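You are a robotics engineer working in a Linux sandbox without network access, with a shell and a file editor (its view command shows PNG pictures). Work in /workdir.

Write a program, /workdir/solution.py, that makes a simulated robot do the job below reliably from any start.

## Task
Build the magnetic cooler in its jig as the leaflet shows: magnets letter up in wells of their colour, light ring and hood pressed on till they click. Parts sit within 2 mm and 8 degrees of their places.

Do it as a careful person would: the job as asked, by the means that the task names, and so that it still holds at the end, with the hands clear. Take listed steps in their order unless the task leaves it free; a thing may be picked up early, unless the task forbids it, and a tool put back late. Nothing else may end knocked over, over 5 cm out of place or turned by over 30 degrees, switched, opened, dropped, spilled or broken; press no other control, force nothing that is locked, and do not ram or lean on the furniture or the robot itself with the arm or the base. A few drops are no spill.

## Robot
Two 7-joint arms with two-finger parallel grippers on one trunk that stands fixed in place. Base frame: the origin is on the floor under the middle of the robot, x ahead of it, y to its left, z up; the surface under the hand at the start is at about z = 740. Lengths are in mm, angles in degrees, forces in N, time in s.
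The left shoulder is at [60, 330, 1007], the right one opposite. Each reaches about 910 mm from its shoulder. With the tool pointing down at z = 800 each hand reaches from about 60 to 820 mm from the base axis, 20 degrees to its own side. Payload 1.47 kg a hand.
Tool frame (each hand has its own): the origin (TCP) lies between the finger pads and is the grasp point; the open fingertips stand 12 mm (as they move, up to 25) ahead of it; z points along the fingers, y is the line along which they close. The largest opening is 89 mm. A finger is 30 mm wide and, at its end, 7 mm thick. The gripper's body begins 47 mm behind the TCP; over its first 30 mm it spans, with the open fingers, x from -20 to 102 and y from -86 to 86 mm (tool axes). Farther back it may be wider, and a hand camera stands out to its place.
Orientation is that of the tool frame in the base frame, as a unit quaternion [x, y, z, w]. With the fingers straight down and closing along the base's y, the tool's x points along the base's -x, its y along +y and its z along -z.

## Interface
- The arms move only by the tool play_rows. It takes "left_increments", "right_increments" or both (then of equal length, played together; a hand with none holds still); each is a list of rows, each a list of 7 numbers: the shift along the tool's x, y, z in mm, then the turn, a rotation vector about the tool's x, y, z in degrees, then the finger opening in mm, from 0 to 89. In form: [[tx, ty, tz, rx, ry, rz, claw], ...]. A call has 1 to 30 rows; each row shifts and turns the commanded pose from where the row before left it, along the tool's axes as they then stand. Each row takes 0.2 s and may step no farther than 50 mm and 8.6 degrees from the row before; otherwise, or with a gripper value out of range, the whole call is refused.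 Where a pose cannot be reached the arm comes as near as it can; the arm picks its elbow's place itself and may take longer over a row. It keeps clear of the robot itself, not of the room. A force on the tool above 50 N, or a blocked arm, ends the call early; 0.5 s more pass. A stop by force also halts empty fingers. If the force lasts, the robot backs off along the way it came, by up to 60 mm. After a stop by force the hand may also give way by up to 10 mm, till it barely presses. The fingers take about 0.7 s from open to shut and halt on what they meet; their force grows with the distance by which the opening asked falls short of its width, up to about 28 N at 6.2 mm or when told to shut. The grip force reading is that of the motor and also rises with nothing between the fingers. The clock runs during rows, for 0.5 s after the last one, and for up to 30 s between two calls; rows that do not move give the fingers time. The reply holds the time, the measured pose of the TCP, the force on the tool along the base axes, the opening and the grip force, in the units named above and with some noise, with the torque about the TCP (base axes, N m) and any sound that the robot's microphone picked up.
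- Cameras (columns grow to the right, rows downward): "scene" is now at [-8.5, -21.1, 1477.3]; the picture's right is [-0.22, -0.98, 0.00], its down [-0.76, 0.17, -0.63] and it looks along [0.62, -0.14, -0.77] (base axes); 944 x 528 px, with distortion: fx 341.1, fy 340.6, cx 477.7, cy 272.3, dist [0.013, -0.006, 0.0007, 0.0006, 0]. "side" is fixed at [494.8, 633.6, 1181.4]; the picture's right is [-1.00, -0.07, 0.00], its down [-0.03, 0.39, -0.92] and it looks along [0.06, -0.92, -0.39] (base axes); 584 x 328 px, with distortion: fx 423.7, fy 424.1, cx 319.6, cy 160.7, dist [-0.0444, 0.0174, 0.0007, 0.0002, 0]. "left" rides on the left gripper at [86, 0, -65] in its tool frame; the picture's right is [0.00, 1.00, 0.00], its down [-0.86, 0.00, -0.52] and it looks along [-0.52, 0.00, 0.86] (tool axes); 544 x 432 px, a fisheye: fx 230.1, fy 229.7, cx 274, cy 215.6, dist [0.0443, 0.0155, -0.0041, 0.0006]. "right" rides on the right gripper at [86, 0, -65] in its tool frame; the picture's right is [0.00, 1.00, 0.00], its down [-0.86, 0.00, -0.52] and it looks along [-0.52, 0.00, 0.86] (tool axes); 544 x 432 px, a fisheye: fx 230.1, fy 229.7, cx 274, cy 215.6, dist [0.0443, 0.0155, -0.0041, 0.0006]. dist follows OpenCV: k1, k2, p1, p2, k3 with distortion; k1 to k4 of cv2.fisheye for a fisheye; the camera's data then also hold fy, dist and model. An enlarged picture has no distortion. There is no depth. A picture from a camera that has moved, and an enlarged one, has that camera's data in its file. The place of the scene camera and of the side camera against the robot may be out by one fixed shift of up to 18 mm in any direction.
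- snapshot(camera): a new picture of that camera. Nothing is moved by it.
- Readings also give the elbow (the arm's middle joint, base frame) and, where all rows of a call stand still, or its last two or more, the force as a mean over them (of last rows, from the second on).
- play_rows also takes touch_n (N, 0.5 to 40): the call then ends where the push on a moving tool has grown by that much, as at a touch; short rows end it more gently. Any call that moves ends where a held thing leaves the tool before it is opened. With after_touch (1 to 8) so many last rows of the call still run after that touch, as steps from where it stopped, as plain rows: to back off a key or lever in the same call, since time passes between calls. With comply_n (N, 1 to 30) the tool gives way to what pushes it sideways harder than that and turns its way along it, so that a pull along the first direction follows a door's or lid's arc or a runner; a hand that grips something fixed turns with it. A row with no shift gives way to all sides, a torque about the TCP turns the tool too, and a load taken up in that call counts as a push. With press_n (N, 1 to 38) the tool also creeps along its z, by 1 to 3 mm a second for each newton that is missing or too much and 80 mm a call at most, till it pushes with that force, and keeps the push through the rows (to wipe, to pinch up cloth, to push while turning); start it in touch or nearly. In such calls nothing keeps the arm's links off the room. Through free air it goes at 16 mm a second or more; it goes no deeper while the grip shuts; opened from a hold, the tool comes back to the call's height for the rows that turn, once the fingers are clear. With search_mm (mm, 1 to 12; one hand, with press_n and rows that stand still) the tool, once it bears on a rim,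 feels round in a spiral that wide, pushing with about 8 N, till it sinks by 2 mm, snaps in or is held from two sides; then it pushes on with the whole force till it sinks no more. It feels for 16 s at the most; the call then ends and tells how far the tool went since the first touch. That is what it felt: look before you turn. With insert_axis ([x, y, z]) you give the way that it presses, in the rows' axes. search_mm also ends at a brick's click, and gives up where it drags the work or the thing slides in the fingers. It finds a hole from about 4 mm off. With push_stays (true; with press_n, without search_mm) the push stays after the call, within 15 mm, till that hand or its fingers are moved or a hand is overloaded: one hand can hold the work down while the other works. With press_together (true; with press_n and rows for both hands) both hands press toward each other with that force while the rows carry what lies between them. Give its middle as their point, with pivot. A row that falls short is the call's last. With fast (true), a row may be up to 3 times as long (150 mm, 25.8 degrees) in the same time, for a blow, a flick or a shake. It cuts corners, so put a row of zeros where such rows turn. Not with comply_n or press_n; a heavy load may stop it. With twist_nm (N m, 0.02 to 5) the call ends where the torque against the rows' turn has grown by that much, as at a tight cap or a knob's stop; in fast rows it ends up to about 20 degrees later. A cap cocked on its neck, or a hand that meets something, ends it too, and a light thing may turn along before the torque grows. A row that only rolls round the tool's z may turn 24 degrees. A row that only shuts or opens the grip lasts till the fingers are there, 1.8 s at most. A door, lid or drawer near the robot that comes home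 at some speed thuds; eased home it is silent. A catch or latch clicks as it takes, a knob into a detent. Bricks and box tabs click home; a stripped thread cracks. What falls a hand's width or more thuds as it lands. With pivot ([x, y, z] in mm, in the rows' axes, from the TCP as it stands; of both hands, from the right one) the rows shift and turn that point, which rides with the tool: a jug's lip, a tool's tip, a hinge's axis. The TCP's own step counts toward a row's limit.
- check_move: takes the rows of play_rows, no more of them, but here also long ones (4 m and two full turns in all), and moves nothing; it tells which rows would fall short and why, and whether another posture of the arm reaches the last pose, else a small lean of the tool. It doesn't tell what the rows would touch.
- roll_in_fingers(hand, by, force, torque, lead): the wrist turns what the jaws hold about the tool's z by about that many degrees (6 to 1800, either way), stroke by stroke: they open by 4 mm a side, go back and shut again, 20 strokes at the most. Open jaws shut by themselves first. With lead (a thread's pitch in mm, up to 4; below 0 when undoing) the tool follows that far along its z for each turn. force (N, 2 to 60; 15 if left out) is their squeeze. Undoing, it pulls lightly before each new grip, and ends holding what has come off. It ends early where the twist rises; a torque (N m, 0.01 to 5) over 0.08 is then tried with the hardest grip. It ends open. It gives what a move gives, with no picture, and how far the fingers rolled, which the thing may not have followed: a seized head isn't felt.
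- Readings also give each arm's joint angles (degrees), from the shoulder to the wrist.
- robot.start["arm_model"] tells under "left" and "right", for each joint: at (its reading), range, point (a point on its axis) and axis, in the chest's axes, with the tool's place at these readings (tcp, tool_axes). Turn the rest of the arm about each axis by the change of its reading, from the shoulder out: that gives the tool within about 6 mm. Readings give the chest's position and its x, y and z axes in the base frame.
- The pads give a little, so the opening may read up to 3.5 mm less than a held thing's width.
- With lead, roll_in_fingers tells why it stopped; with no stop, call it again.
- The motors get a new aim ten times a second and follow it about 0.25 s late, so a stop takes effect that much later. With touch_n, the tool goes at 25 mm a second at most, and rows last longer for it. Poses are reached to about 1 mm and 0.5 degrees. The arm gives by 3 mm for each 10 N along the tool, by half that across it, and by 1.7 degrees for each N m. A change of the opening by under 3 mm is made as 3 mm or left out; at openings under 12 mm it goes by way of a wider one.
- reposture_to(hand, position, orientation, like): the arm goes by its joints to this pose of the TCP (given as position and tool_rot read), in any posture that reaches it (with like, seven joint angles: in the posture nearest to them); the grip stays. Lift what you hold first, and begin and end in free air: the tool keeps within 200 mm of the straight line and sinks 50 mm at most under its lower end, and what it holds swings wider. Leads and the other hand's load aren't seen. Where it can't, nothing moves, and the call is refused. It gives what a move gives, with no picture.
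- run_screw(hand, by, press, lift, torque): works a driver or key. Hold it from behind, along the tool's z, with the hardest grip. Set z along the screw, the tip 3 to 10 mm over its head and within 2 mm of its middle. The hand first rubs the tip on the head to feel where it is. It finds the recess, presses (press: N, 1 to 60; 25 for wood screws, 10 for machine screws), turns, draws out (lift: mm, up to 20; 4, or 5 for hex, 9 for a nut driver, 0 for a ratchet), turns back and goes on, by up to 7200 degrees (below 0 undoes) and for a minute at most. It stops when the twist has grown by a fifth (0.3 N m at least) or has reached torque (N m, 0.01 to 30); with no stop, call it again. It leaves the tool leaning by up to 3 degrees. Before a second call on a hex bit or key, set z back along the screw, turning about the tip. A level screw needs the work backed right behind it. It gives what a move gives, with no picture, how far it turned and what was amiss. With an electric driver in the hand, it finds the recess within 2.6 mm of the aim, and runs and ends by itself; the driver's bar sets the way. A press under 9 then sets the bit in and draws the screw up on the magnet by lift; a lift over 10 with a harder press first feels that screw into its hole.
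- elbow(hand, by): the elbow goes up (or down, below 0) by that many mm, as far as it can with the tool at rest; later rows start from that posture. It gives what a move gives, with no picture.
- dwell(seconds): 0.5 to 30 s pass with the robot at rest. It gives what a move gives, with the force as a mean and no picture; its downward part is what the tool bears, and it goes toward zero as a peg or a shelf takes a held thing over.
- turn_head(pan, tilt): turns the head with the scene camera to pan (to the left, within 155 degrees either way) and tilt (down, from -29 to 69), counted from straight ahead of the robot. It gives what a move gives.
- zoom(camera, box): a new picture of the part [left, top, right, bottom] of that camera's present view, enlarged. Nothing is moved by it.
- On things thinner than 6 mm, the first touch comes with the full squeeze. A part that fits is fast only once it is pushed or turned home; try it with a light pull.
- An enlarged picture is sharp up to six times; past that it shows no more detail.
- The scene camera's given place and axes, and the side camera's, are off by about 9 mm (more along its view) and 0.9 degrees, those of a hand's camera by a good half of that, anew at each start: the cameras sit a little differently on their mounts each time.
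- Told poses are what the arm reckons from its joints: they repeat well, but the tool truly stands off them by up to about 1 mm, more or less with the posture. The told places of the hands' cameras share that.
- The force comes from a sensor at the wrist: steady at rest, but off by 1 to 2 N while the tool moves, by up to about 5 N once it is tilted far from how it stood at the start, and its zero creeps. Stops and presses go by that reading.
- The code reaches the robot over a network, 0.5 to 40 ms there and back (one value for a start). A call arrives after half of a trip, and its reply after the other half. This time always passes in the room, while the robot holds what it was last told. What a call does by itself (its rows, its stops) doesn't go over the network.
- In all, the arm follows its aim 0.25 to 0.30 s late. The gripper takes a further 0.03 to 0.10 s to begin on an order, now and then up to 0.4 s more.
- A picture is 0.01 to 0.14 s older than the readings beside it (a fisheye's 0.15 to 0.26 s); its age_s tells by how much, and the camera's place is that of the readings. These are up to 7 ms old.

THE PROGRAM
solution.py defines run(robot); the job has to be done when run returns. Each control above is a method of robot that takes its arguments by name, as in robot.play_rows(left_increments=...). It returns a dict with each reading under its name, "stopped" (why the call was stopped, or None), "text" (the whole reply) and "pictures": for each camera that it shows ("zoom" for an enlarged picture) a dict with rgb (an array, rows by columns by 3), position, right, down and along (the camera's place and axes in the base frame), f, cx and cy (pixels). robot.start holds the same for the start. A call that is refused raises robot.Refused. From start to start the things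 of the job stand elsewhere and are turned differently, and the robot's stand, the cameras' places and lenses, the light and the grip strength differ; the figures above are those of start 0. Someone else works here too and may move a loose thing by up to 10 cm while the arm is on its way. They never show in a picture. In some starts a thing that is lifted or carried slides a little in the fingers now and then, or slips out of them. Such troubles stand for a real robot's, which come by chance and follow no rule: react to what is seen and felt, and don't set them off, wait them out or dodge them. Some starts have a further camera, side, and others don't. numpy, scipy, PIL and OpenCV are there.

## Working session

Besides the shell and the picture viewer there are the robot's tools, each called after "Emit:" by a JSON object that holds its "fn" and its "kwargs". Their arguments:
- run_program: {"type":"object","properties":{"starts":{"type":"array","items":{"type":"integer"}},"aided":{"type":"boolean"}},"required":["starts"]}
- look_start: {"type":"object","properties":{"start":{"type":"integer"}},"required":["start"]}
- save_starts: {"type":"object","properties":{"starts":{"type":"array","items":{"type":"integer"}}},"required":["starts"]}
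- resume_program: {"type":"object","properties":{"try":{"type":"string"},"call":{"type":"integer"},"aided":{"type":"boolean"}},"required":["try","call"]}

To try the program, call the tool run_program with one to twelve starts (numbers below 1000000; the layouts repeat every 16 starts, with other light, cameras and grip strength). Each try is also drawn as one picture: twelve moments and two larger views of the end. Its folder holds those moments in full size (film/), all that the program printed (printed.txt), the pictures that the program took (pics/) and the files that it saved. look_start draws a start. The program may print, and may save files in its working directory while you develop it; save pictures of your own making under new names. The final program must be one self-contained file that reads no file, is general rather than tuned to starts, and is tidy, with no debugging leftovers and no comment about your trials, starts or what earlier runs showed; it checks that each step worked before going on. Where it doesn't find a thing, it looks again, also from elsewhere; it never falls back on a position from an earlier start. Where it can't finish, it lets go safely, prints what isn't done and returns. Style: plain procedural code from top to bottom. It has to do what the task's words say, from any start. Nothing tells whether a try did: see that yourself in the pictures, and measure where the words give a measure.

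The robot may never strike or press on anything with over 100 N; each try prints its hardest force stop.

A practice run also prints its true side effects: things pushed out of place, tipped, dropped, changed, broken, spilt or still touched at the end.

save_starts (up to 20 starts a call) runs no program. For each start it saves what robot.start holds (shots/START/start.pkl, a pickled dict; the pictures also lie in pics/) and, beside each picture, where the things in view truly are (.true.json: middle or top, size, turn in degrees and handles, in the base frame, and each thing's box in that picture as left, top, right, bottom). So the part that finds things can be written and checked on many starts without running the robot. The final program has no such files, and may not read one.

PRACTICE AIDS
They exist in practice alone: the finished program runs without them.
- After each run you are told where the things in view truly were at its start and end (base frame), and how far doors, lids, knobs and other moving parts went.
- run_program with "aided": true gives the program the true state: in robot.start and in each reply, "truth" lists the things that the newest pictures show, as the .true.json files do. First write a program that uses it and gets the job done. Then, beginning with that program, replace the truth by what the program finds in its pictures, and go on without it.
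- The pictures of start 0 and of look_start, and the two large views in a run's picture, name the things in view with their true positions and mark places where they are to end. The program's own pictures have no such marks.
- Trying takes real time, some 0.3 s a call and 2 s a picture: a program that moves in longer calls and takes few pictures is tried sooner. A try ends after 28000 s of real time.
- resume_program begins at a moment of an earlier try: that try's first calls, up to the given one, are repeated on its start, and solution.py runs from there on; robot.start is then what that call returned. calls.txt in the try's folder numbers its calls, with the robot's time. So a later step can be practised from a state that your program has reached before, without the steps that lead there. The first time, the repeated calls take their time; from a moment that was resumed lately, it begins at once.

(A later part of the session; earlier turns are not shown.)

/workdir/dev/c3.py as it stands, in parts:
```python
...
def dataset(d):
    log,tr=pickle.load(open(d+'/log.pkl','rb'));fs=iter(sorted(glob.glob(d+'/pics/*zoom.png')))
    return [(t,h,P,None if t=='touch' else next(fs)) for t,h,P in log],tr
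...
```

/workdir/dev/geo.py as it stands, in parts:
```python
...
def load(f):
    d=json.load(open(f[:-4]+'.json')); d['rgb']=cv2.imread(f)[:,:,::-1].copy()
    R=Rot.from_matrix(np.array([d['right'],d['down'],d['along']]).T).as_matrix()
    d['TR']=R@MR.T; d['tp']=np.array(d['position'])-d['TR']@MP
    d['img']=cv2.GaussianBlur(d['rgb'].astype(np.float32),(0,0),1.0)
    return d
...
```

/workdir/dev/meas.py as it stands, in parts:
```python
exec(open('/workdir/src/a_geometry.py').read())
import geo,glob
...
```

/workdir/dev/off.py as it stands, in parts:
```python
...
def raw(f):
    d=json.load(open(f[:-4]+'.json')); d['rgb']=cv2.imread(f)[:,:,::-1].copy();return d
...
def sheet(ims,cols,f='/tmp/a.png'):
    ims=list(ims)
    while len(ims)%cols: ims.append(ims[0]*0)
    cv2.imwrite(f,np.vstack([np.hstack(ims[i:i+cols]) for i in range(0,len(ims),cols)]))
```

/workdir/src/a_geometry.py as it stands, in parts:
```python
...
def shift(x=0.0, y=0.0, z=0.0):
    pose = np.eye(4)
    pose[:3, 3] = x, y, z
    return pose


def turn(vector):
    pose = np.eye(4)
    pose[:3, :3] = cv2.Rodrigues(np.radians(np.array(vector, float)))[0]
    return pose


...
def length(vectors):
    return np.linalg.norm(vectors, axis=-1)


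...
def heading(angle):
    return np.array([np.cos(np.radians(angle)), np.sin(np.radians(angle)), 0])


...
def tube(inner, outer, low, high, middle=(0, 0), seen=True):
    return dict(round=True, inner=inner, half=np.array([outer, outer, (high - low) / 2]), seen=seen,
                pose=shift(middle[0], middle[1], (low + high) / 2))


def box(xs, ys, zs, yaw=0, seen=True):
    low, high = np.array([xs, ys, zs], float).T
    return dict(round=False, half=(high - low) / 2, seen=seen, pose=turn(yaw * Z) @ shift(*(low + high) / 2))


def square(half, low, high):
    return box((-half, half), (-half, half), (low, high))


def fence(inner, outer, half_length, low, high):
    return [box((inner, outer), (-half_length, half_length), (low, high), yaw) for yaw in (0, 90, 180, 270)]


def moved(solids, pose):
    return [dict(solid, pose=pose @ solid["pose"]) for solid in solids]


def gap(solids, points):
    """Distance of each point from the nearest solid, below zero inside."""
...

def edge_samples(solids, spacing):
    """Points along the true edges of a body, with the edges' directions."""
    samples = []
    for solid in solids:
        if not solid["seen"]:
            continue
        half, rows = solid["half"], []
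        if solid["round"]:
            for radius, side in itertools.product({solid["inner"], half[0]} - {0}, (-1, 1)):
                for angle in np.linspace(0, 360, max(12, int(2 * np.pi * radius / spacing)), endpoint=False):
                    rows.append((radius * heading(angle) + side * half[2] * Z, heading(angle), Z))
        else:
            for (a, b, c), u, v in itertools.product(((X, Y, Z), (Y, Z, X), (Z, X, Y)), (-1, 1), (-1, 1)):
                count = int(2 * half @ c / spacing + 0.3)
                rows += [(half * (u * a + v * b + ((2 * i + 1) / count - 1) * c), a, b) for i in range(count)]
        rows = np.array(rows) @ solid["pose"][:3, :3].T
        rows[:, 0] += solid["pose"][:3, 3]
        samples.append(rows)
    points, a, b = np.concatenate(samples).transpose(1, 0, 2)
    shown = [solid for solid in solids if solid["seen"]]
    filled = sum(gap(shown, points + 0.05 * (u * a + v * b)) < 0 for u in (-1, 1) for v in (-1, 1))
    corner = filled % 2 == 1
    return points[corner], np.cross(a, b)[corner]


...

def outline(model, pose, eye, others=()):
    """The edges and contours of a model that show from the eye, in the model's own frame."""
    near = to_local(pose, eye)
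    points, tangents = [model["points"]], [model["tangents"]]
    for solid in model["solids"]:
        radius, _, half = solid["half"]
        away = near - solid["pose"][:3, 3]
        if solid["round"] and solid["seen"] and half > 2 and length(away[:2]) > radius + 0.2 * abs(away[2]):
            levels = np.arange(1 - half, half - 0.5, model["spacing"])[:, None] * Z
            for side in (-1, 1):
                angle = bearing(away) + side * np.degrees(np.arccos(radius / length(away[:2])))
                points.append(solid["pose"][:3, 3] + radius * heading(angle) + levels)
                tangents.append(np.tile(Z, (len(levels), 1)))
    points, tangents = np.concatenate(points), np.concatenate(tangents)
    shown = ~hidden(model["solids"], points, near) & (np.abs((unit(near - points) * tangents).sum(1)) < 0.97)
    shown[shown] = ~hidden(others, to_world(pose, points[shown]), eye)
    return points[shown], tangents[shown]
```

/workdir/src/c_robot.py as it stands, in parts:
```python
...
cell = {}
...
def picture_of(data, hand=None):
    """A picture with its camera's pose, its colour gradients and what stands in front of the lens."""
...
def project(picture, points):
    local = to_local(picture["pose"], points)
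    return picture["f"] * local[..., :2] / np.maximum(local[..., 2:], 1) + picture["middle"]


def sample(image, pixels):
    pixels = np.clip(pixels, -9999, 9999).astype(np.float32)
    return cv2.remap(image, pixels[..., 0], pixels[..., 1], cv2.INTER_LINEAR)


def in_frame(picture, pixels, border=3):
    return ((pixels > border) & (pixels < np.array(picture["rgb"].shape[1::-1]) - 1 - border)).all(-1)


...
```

View /tmp/a.png

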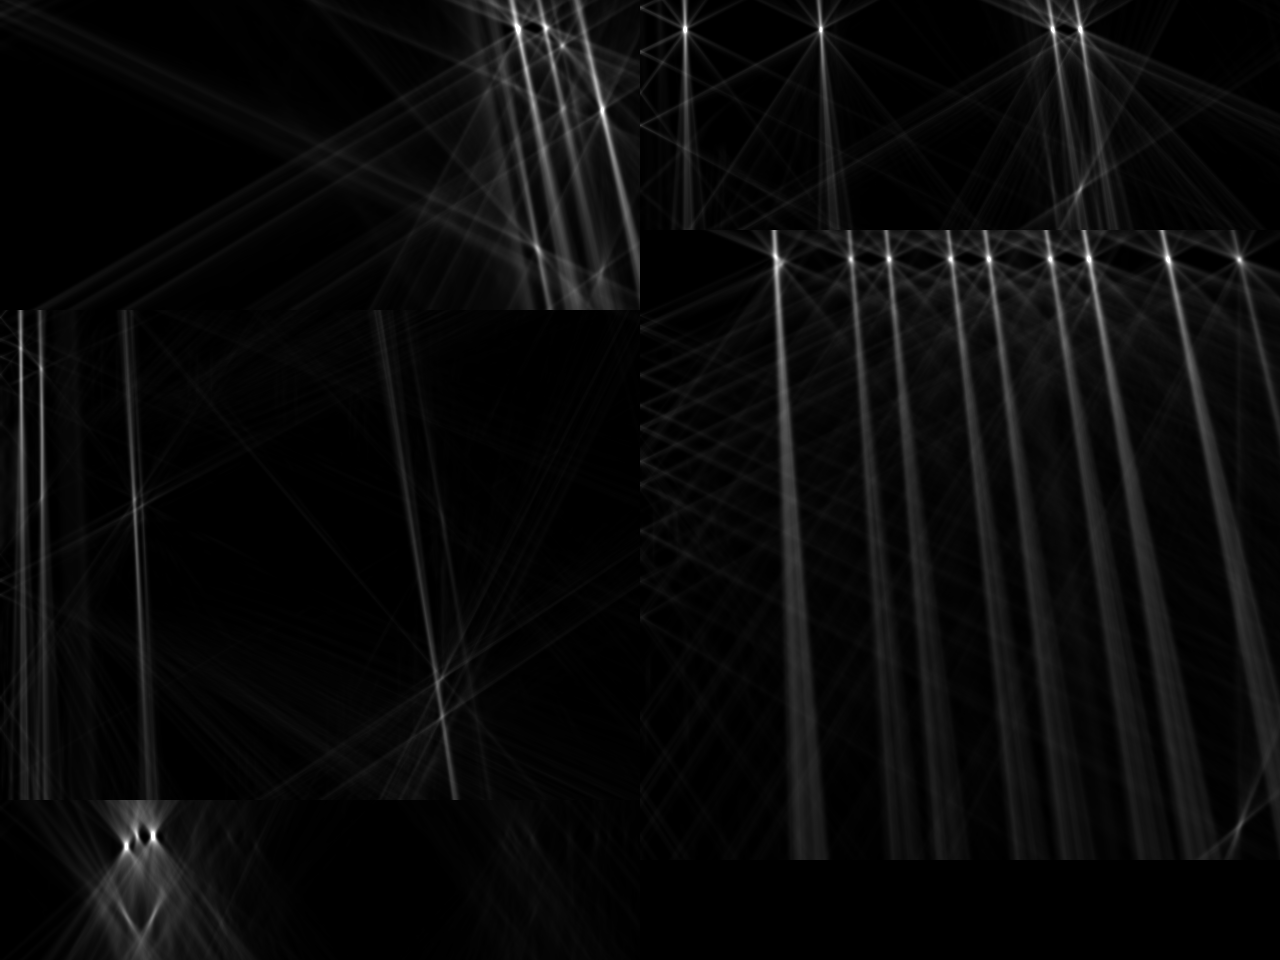

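```bash
cd /workdir; python3 - <<'E'
s=open('src/a_geometry.py').read()
a=s.index("def edge_samples");b=s.index("def outline")
new='''def box_edges(solid, solids, spacing):
    """Points along those edges of a box that are edges of the whole body too, with their directions."""
    half, rows = solid["half"], []
    for (a, b, c), u, v in itertools.product(((X, Y, Z), (Y, Z, X), (Z, X, Y)), (-1, 1), (-1, 1)):
        count = int(2 * half @ c / spacing + 0.3)
        rows += [(half * (u * a + v * b + ((2 * i + 1) / count - 1) * c), a, b, c) for i in range(count)]
    points, a, b, c = (np.array(rows) @ solid["pose"][:3, :3].T).transpose(1, 0, 2)
    points = points + solid["pose"][:3, 3]
    filled = sum(gap(solids, points + 0.05 * (u * a + v * b)) < 0 for u in (-1, 1) for v in (-1, 1))
    return np.hstack([points, c])[filled % 2 == 1]


def circle_edge(radius, level, middle, spacing):
    angles = np.linspace(0, 360, max(12, int(2 * np.pi * radius / spacing)), endpoint=False)
    return np.array([[*(middle + radius * heading(angle) + level * Z), *heading(angle + 90)] for angle in angles])


def body(solids, circles=(), height=0.0, spacing=1.5, **facts):
    """A model made of solids and of edge circles (radius, level[, middle]); its origin lies at half its height."""
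    edges = [box_edges(solid, solids, spacing) for solid in solids if solid["seen"] and not solid["round"]]
    edges += [circle_edge(radius, level, sum(middle), spacing) for radius, level, *middle in circles]
    edges = np.concatenate(edges)
    return dict(solids=moved(solids, shift(z=-height / 2)), points=edges[:, :3] - height / 2 * Z, tangents=edges[:, 3:],
                height=height, spacing=spacing, **facts)


'''
open('src/a_geometry.py','w').write(s[:a]+new+s[b:])
E
cat > src/b_parts.py <<'E'

# ---------------------------------------------------------------- the parts

PALLET_THICKNESS = 12.0
JIG_HEIGHT = 12.0
WELLS = [19 * heading(angle) for angle in range(0, 360, 60)]

# The shell in its jig, from the shell's floor. The wells are red and blue in turn.
SHELL = body([tube(0, 50, -JIG_HEIGHT, 0, seen=False), *fence(9.3, 10.8, 4, 0, 4),
              *[tube(6.3, 7.6, 0, 3.5, well) for well in WELLS], *[tube(6.8, 7.6, 3.5, 4, well) for well in WELLS]],
             [(29.95, 0), (49.9, 0)]
             + [(*circle, well) for well in WELLS for circle in ((7.62, 4), (6.3, 3.5), (7.62, 0), (6.3, 0))])

# width: between the fingers. looks: the turn after which a part looks the same. seat: the level of its foot above
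# the shell's floor. sinks: how far it goes into its seat. holds: how far above its foot the fingertips may end.
MAGNET = body([tube(0, 6, 0.7, 10), tube(0, 5.3, 0, 0.7)], [(6, 10), (6, 0.7), (5.3, 0)], 10, 0.7,
              width=12, looks=360, square=False, seat=0, sinks=4, holds=(4.8,))
PARTS = {
    "red magnet": MAGNET,
    "blue magnet": dict(MAGNET, holds=(6.8,)),
    "copper block": body([square(9, 0, 10), *fence(7.8, 9, 9, 10, 12)], [], 12, 1.0,
                         width=18, looks=90, square=True, seat=0, sinks=4, holds=(7.6,)),
    "cooling tile": body([square(7.5, 0, 4)], [], 4, 0.8,
                         width=15, looks=90, square=True, seat=10, sinks=2, holds=(1.0,)),
    "light ring": body([tube(26.85, 30, 1, 8), tube(27.7, 30, 0, 1), tube(25.9, 28.1, 8, 11.2), tube(25.9, 27.25, 11.2, 12)],
                       [(25.9, 12), (27.25, 12), (28.1, 11.2), (28.1, 8), (30.05, 8), (30.05, 0), (26.85, 1), (25.9, 8)],
                       12, 2.5, width=60, looks=360, square=False, seat=0, sinks=4, holds=(1.5,)),
    "heat sink": body([tube(0, 22, 2.5, 4.4), tube(0, 7, 4.4, 13.2, seen=False), tube(0, 2, 13.2, 20),
                       *fence(7.8, 11, 11, 0, 2.5),
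                       *[box((7, 22), (-0.5, 0.5), (4.4, 12.5), yaw) for yaw in range(0, 360, 15)]],
                      [(22.05, 2.65), (21.9, 4.4), (6.75, 13.45), (2.02, 20), (1, 21)],
                      21, 3.0, width=44, looks=15, square=False, seat=11.5, sinks=2.5, holds=(3.5,)),
    "ring fan": body([tube(20.6, 22, 0, 8), tube(2.25, 9, 0, 8, seen=False)],
                     [(22, 8), (22, 0), (20.6, 8), (9, 8), (2.25, 8)],
                     8, 1.5, width=44, looks=360, square=False, seat=25, sinks=7.5, holds=(1.5,)),
    "grille hood": body([tube(26.4, 30, 0, 28), tube(0, 6.8, 26, 28), *[tube(r, r + 1.95, 26, 28) for r in (10.5, 15.5, 20.5)],
                         *[box((6.8, 26.4), (-1, 1), (26, 28), yaw) for yaw in range(0, 360, 60)]],
                        [(30, 0)] + [(r, 28) for r in (6.8, 10.5, 12.45, 15.5, 17.45, 20.5, 22.45, 26.4, 30)],
                        28, 3.0, width=60, looks=60, square=False, seat=8, sinks=4, holds=(10.0,)),
}

E
cd dev; cat > s1.py <<'E'
from c3 import *
ims=[]
for d in sorted(glob.glob('../runs/009_*')):
    log,tr=dataset(d);cell['mount']=pickle.load(open(d+'/mount.pkl','rb'))
    L=[l for l in log if l[0]=='survey'];C=np.mean([l[2] for l in L],0)
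    xs,ys=np.arange(-210,210,.8),np.arange(-370,370,.8)
    G=C+np.stack(np.broadcast_arrays(-xs[:,None],-ys[None],0),-1);mos=np.zeros(G.shape,np.uint8);best=np.full(G.shape[:2],1e9)
    for l in L:
        p=picture_of(raw(l[3]),l[1]);uv=project(p,G);dd=length(G-l[2]);ok=in_frame(p,uv)&(dd<best)
        mos[ok]=sample(p['rgb'],uv)[ok];best[ok]=dd[ok]
        o=f"{d[-3:]} {l[1][0]} f{p['f']:.0f} med{np.median(p['rgb'].reshape(-1,3),0).astype(int)} "
        for t in tr:
            if t['size'][0]<70 and np.abs(np.array(t['centre'])-l[2])[:2].max()<100 and t['name'].split()[1] in('magnet','block','fan','tile'):
                P=np.array([np.array(t['centre'])+4.8*heading(a)+t['size'][2]/2*Z for a in range(0,360,20)])
                o+=t['name'].split()[1][0]+str(np.median(sample(p['rgb'],project(p,P)[None])[0],0).astype(int))
        print(o)
    ims.append(mos[:,:,::-1])
sheet(ims,2)
E
python3 s1.py
```

```text
Traceback (most recent call last):
  File "/workdir/dev/s1.py", line 13, in <module>
    if t['size'][0]<70 and np.abs(np.array(t['centre'])-l[2])[:2].max()<100 and t['name'].split()[1] in('magnet','block','fan','tile'):
       ~^^^^^^^^
KeyError: 'size'
```

View /tmp/a.png

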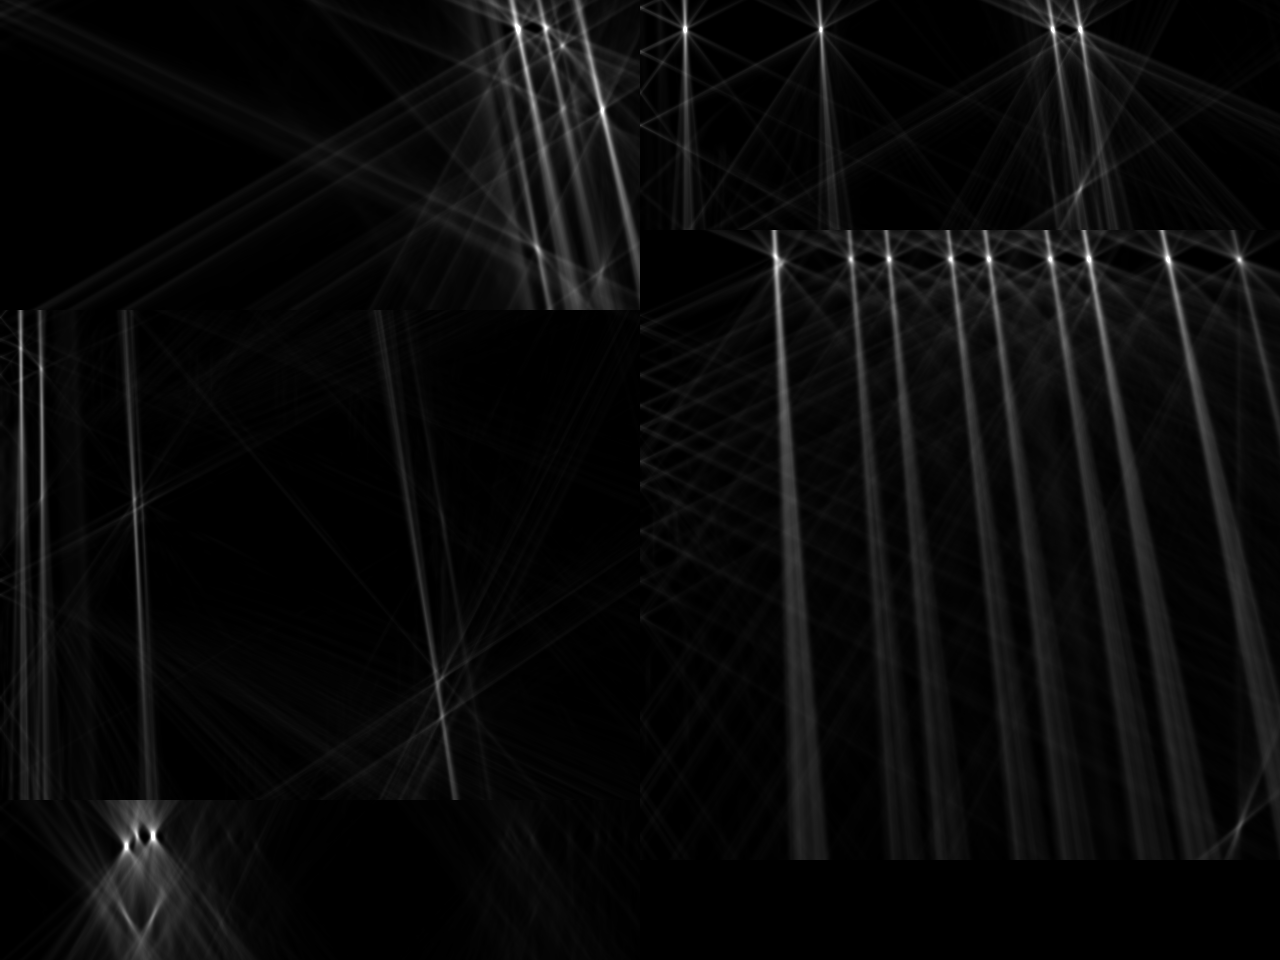

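```bash
cd /workdir; ls; ls src dev runs; wc -l src/*.py; cat src/a_geometry.py
```

```text
dev
pics
runs
shots
solution.py
src
start0
dev:
c2.py
c3.py
cal1.py
e1.py
e2.py
e3.py
e4.py
e5.py
e6.py
geo.py
lib0.py
m14.npy
m2.npy
m2.py
m3.py
meas.py
mont.py
off.py
s1.py

runs:
002_start0
003_start0
004_start0
005_start14
006_start14
007_start14
008_start2
009_start0
009_start15
009_start2
009_start9

src:
a_geometry.py
b_parts.py
c_robot.py
  204 src/a_geometry.py
   41 src/b_parts.py
  320 src/c_robot.py
  565 total
"""Builds the magnetic cooler in its jig, in the order of the leaflet.

Lengths are in mm, angles in degrees and forces in N. A pose is a 4 x 4 matrix in the base frame.
Every part is modelled from tubes and boxes. The same model is fitted to the edges in the hand
cameras' pictures and is used to keep the fingers clear.
"""
import itertools
import time

import cv2
import numpy as np
from scipy.spatial.transform import Rotation


# ---------------------------------------------------------------- poses

X, Y, Z = np.eye(3)


def shift(x=0.0, y=0.0, z=0.0):
    pose = np.eye(4)
    pose[:3, 3] = x, y, z
    return pose


def turn(vector):
    pose = np.eye(4)
    pose[:3, :3] = cv2.Rodrigues(np.radians(np.array(vector, float)))[0]
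    return pose


def put_at(pose, point):
    pose = pose.copy()
    pose[:3, 3] = point
    return pose


def inverse(pose):
    back = np.eye(4)
    back[:3, :3] = pose[:3, :3].T
    back[:3, 3] = -pose[:3, 3] @ pose[:3, :3]
    return back


def to_world(pose, points):
    return points @ pose[:3, :3].T + pose[:3, 3]


def to_local(pose, points):
    return (points - pose[:3, 3]) @ pose[:3, :3]


def nudged(pose, change):
    """The pose shifted by change[:3] and turned about its own origin by change[3:], in base axes."""
    return put_at(turn(change[3:6]) @ pose, pose[:3, 3] + change[:3])


def difference(pose, origin):
    """The change that nudges origin onto pose."""
    vector = Rotation.from_matrix(pose[:3, :3] @ origin[:3, :3].T).as_rotvec(degrees=True)
    return np.r_[pose[:3, 3] - origin[:3, 3], vector]


def length(vectors):
    return np.linalg.norm(vectors, axis=-1)


def unit(vectors):
    return vectors / np.maximum(length(vectors), 1e-9)[..., None]


def angle_between(a, b):
    return np.degrees(np.arccos(np.clip(unit(a) @ unit(b), -1, 1)))


def bearing(vector):
    return np.degrees(np.arctan2(vector[1], vector[0]))


def heading(angle):
    return np.array([np.cos(np.radians(angle)), np.sin(np.radians(angle)), 0])


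def wrapped(angle, period=360):
    return (angle + period / 2) % period - period / 2


def swing(a, b):
    """The shortest turn, as a rotation vector, that takes direction a to direction b."""
    axis = np.cross(a, b)
    return unit(axis if length(axis) > 1e-9 else np.cross(a, [0.6, 0.8, 0])) * angle_between(a, b)


def tilt_of(pose):
    return angle_between(pose[:3, 2], Z)


# ---------------------------------------------------------------- solids

def tube(inner, outer, low, high, middle=(0, 0), seen=True):
    return dict(round=True, inner=inner, half=np.array([outer, outer, (high - low) / 2]), seen=seen,
                pose=shift(middle[0], middle[1], (low + high) / 2))


def box(xs, ys, zs, yaw=0, seen=True):
    low, high = np.array([xs, ys, zs], float).T
    return dict(round=False, half=(high - low) / 2, seen=seen, pose=turn(yaw * Z) @ shift(*(low + high) / 2))


def square(half, low, high):
    return box((-half, half), (-half, half), (low, high))


def fence(inner, outer, half_length, low, high):
    return [box((inner, outer), (-half_length, half_length), (low, high), yaw) for yaw in (0, 90, 180, 270)]


def moved(solids, pose):
    return [dict(solid, pose=pose @ solid["pose"]) for solid in solids]


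def gap(solids, points):
    """Distance of each point from the nearest solid, below zero inside."""
    least = np.full(points.shape[:-1], np.inf)
    for solid in solids:
        local = to_local(solid["pose"], points)
        beyond = np.abs(local) - solid["half"]
        if solid["round"]:
            radius = length(local[..., :2])
            beyond[..., 0] = radius - solid["half"][0]
            beyond[..., 1] = solid["inner"] - radius if solid["inner"] else -1e6
        least = np.minimum(least, length(np.maximum(beyond, 0)) + np.minimum(beyond.max(-1), 0))
    return least


def hidden(solids, points, eye):
    """Whether a solid stands between each point and the eye."""
    rays = unit(eye - points) + 1e-9
    reach = length(eye - points)
    blocked = np.zeros(len(points), bool)
    for solid in solids:
        start, way = to_local(solid["pose"], points), rays @ solid["pose"][:3, :3]
        half = solid["half"] - 0.03
        middle, spread = -start / way, half / np.abs(way)
        if solid["round"]:
            flat = way[:, 0] ** 2 + way[:, 1] ** 2
            nearest = -(start[:, 0] * way[:, 0] + start[:, 1] * way[:, 1]) / flat
            miss = start[:, 0] ** 2 + start[:, 1] ** 2 - flat * nearest ** 2
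            middle[:, :2] = nearest[:, None]
            spread[:, :2] = np.sqrt(np.maximum(half[0] ** 2 - miss, 0) / flat)[:, None]
        enter = np.maximum((middle - spread).max(1), 0)
        leave = np.minimum((middle + spread).min(1), reach)
        hit = enter < leave
        if solid["round"] and solid["inner"]:
            widest = miss + flat * np.maximum((enter - nearest) ** 2, (leave - nearest) ** 2)
            hit &= widest > (solid["inner"] + 0.03) ** 2
        blocked |= hit
    return blocked


def box_edges(solid, solids, spacing):
    """Points along those edges of a box that are edges of the whole body too, with their directions."""
    half, rows = solid["half"], []
    for (a, b, c), u, v in itertools.product(((X, Y, Z), (Y, Z, X), (Z, X, Y)), (-1, 1), (-1, 1)):
        count = int(2 * half @ c / spacing + 0.3)
        rows += [(half * (u * a + v * b + ((2 * i + 1) / count - 1) * c), a, b, c) for i in range(count)]
    points, a, b, c = (np.array(rows) @ solid["pose"][:3, :3].T).transpose(1, 0, 2)
    points = points + solid["pose"][:3, 3]
    filled = sum(gap(solids, points + 0.05 * (u * a + v * b)) < 0 for u in (-1, 1) for v in (-1, 1))
    return np.hstack([points, c])[filled % 2 == 1]


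def circle_edge(radius, level, middle, spacing):
    angles = np.linspace(0, 360, max(12, int(2 * np.pi * radius / spacing)), endpoint=False)
    return np.array([[*(middle + radius * heading(angle) + level * Z), *heading(angle + 90)] for angle in angles])


def body(solids, circles=(), height=0.0, spacing=1.5, **facts):
    """A model made of solids and of edge circles (radius, level[, middle]); its origin lies at half its height."""
    edges = [box_edges(solid, solids, spacing) for solid in solids if solid["seen"] and not solid["round"]]
    edges += [circle_edge(radius, level, sum(middle), spacing) for radius, level, *middle in circles]
    edges = np.concatenate(edges)
    return dict(solids=moved(solids, shift(z=-height / 2)), points=edges[:, :3] - height / 2 * Z, tangents=edges[:, 3:],
                height=height, spacing=spacing, **facts)


def outline(model, pose, eye, others=()):
    """The edges and contours of a model that show from the eye, in the model's own frame."""
    near = to_local(pose, eye)
    points, tangents = [model["points"]], [model["tangents"]]
    for solid in model["solids"]:
        radius, _, half = solid["half"]
        away = near - solid["pose"][:3, 3]
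        if solid["round"] and solid["seen"] and half > 2 and length(away[:2]) > radius + 0.2 * abs(away[2]):
            levels = np.arange(1 - half, half - 0.5, model["spacing"])[:, None] * Z
            for side in (-1, 1):
                angle = bearing(away) + side * np.degrees(np.arccos(radius / length(away[:2])))
                points.append(solid["pose"][:3, 3] + radius * heading(angle) + levels)
                tangents.append(np.tile(Z, (len(levels), 1)))
    points, tangents = np.concatenate(points), np.concatenate(tangents)
    shown = ~hidden(model["solids"], points, near) & (np.abs((unit(near - points) * tangents).sum(1)) < 0.97)
    shown[shown] = ~hidden(others, to_world(pose, points[shown]), eye)
    return points[shown], tangents[shown]
```

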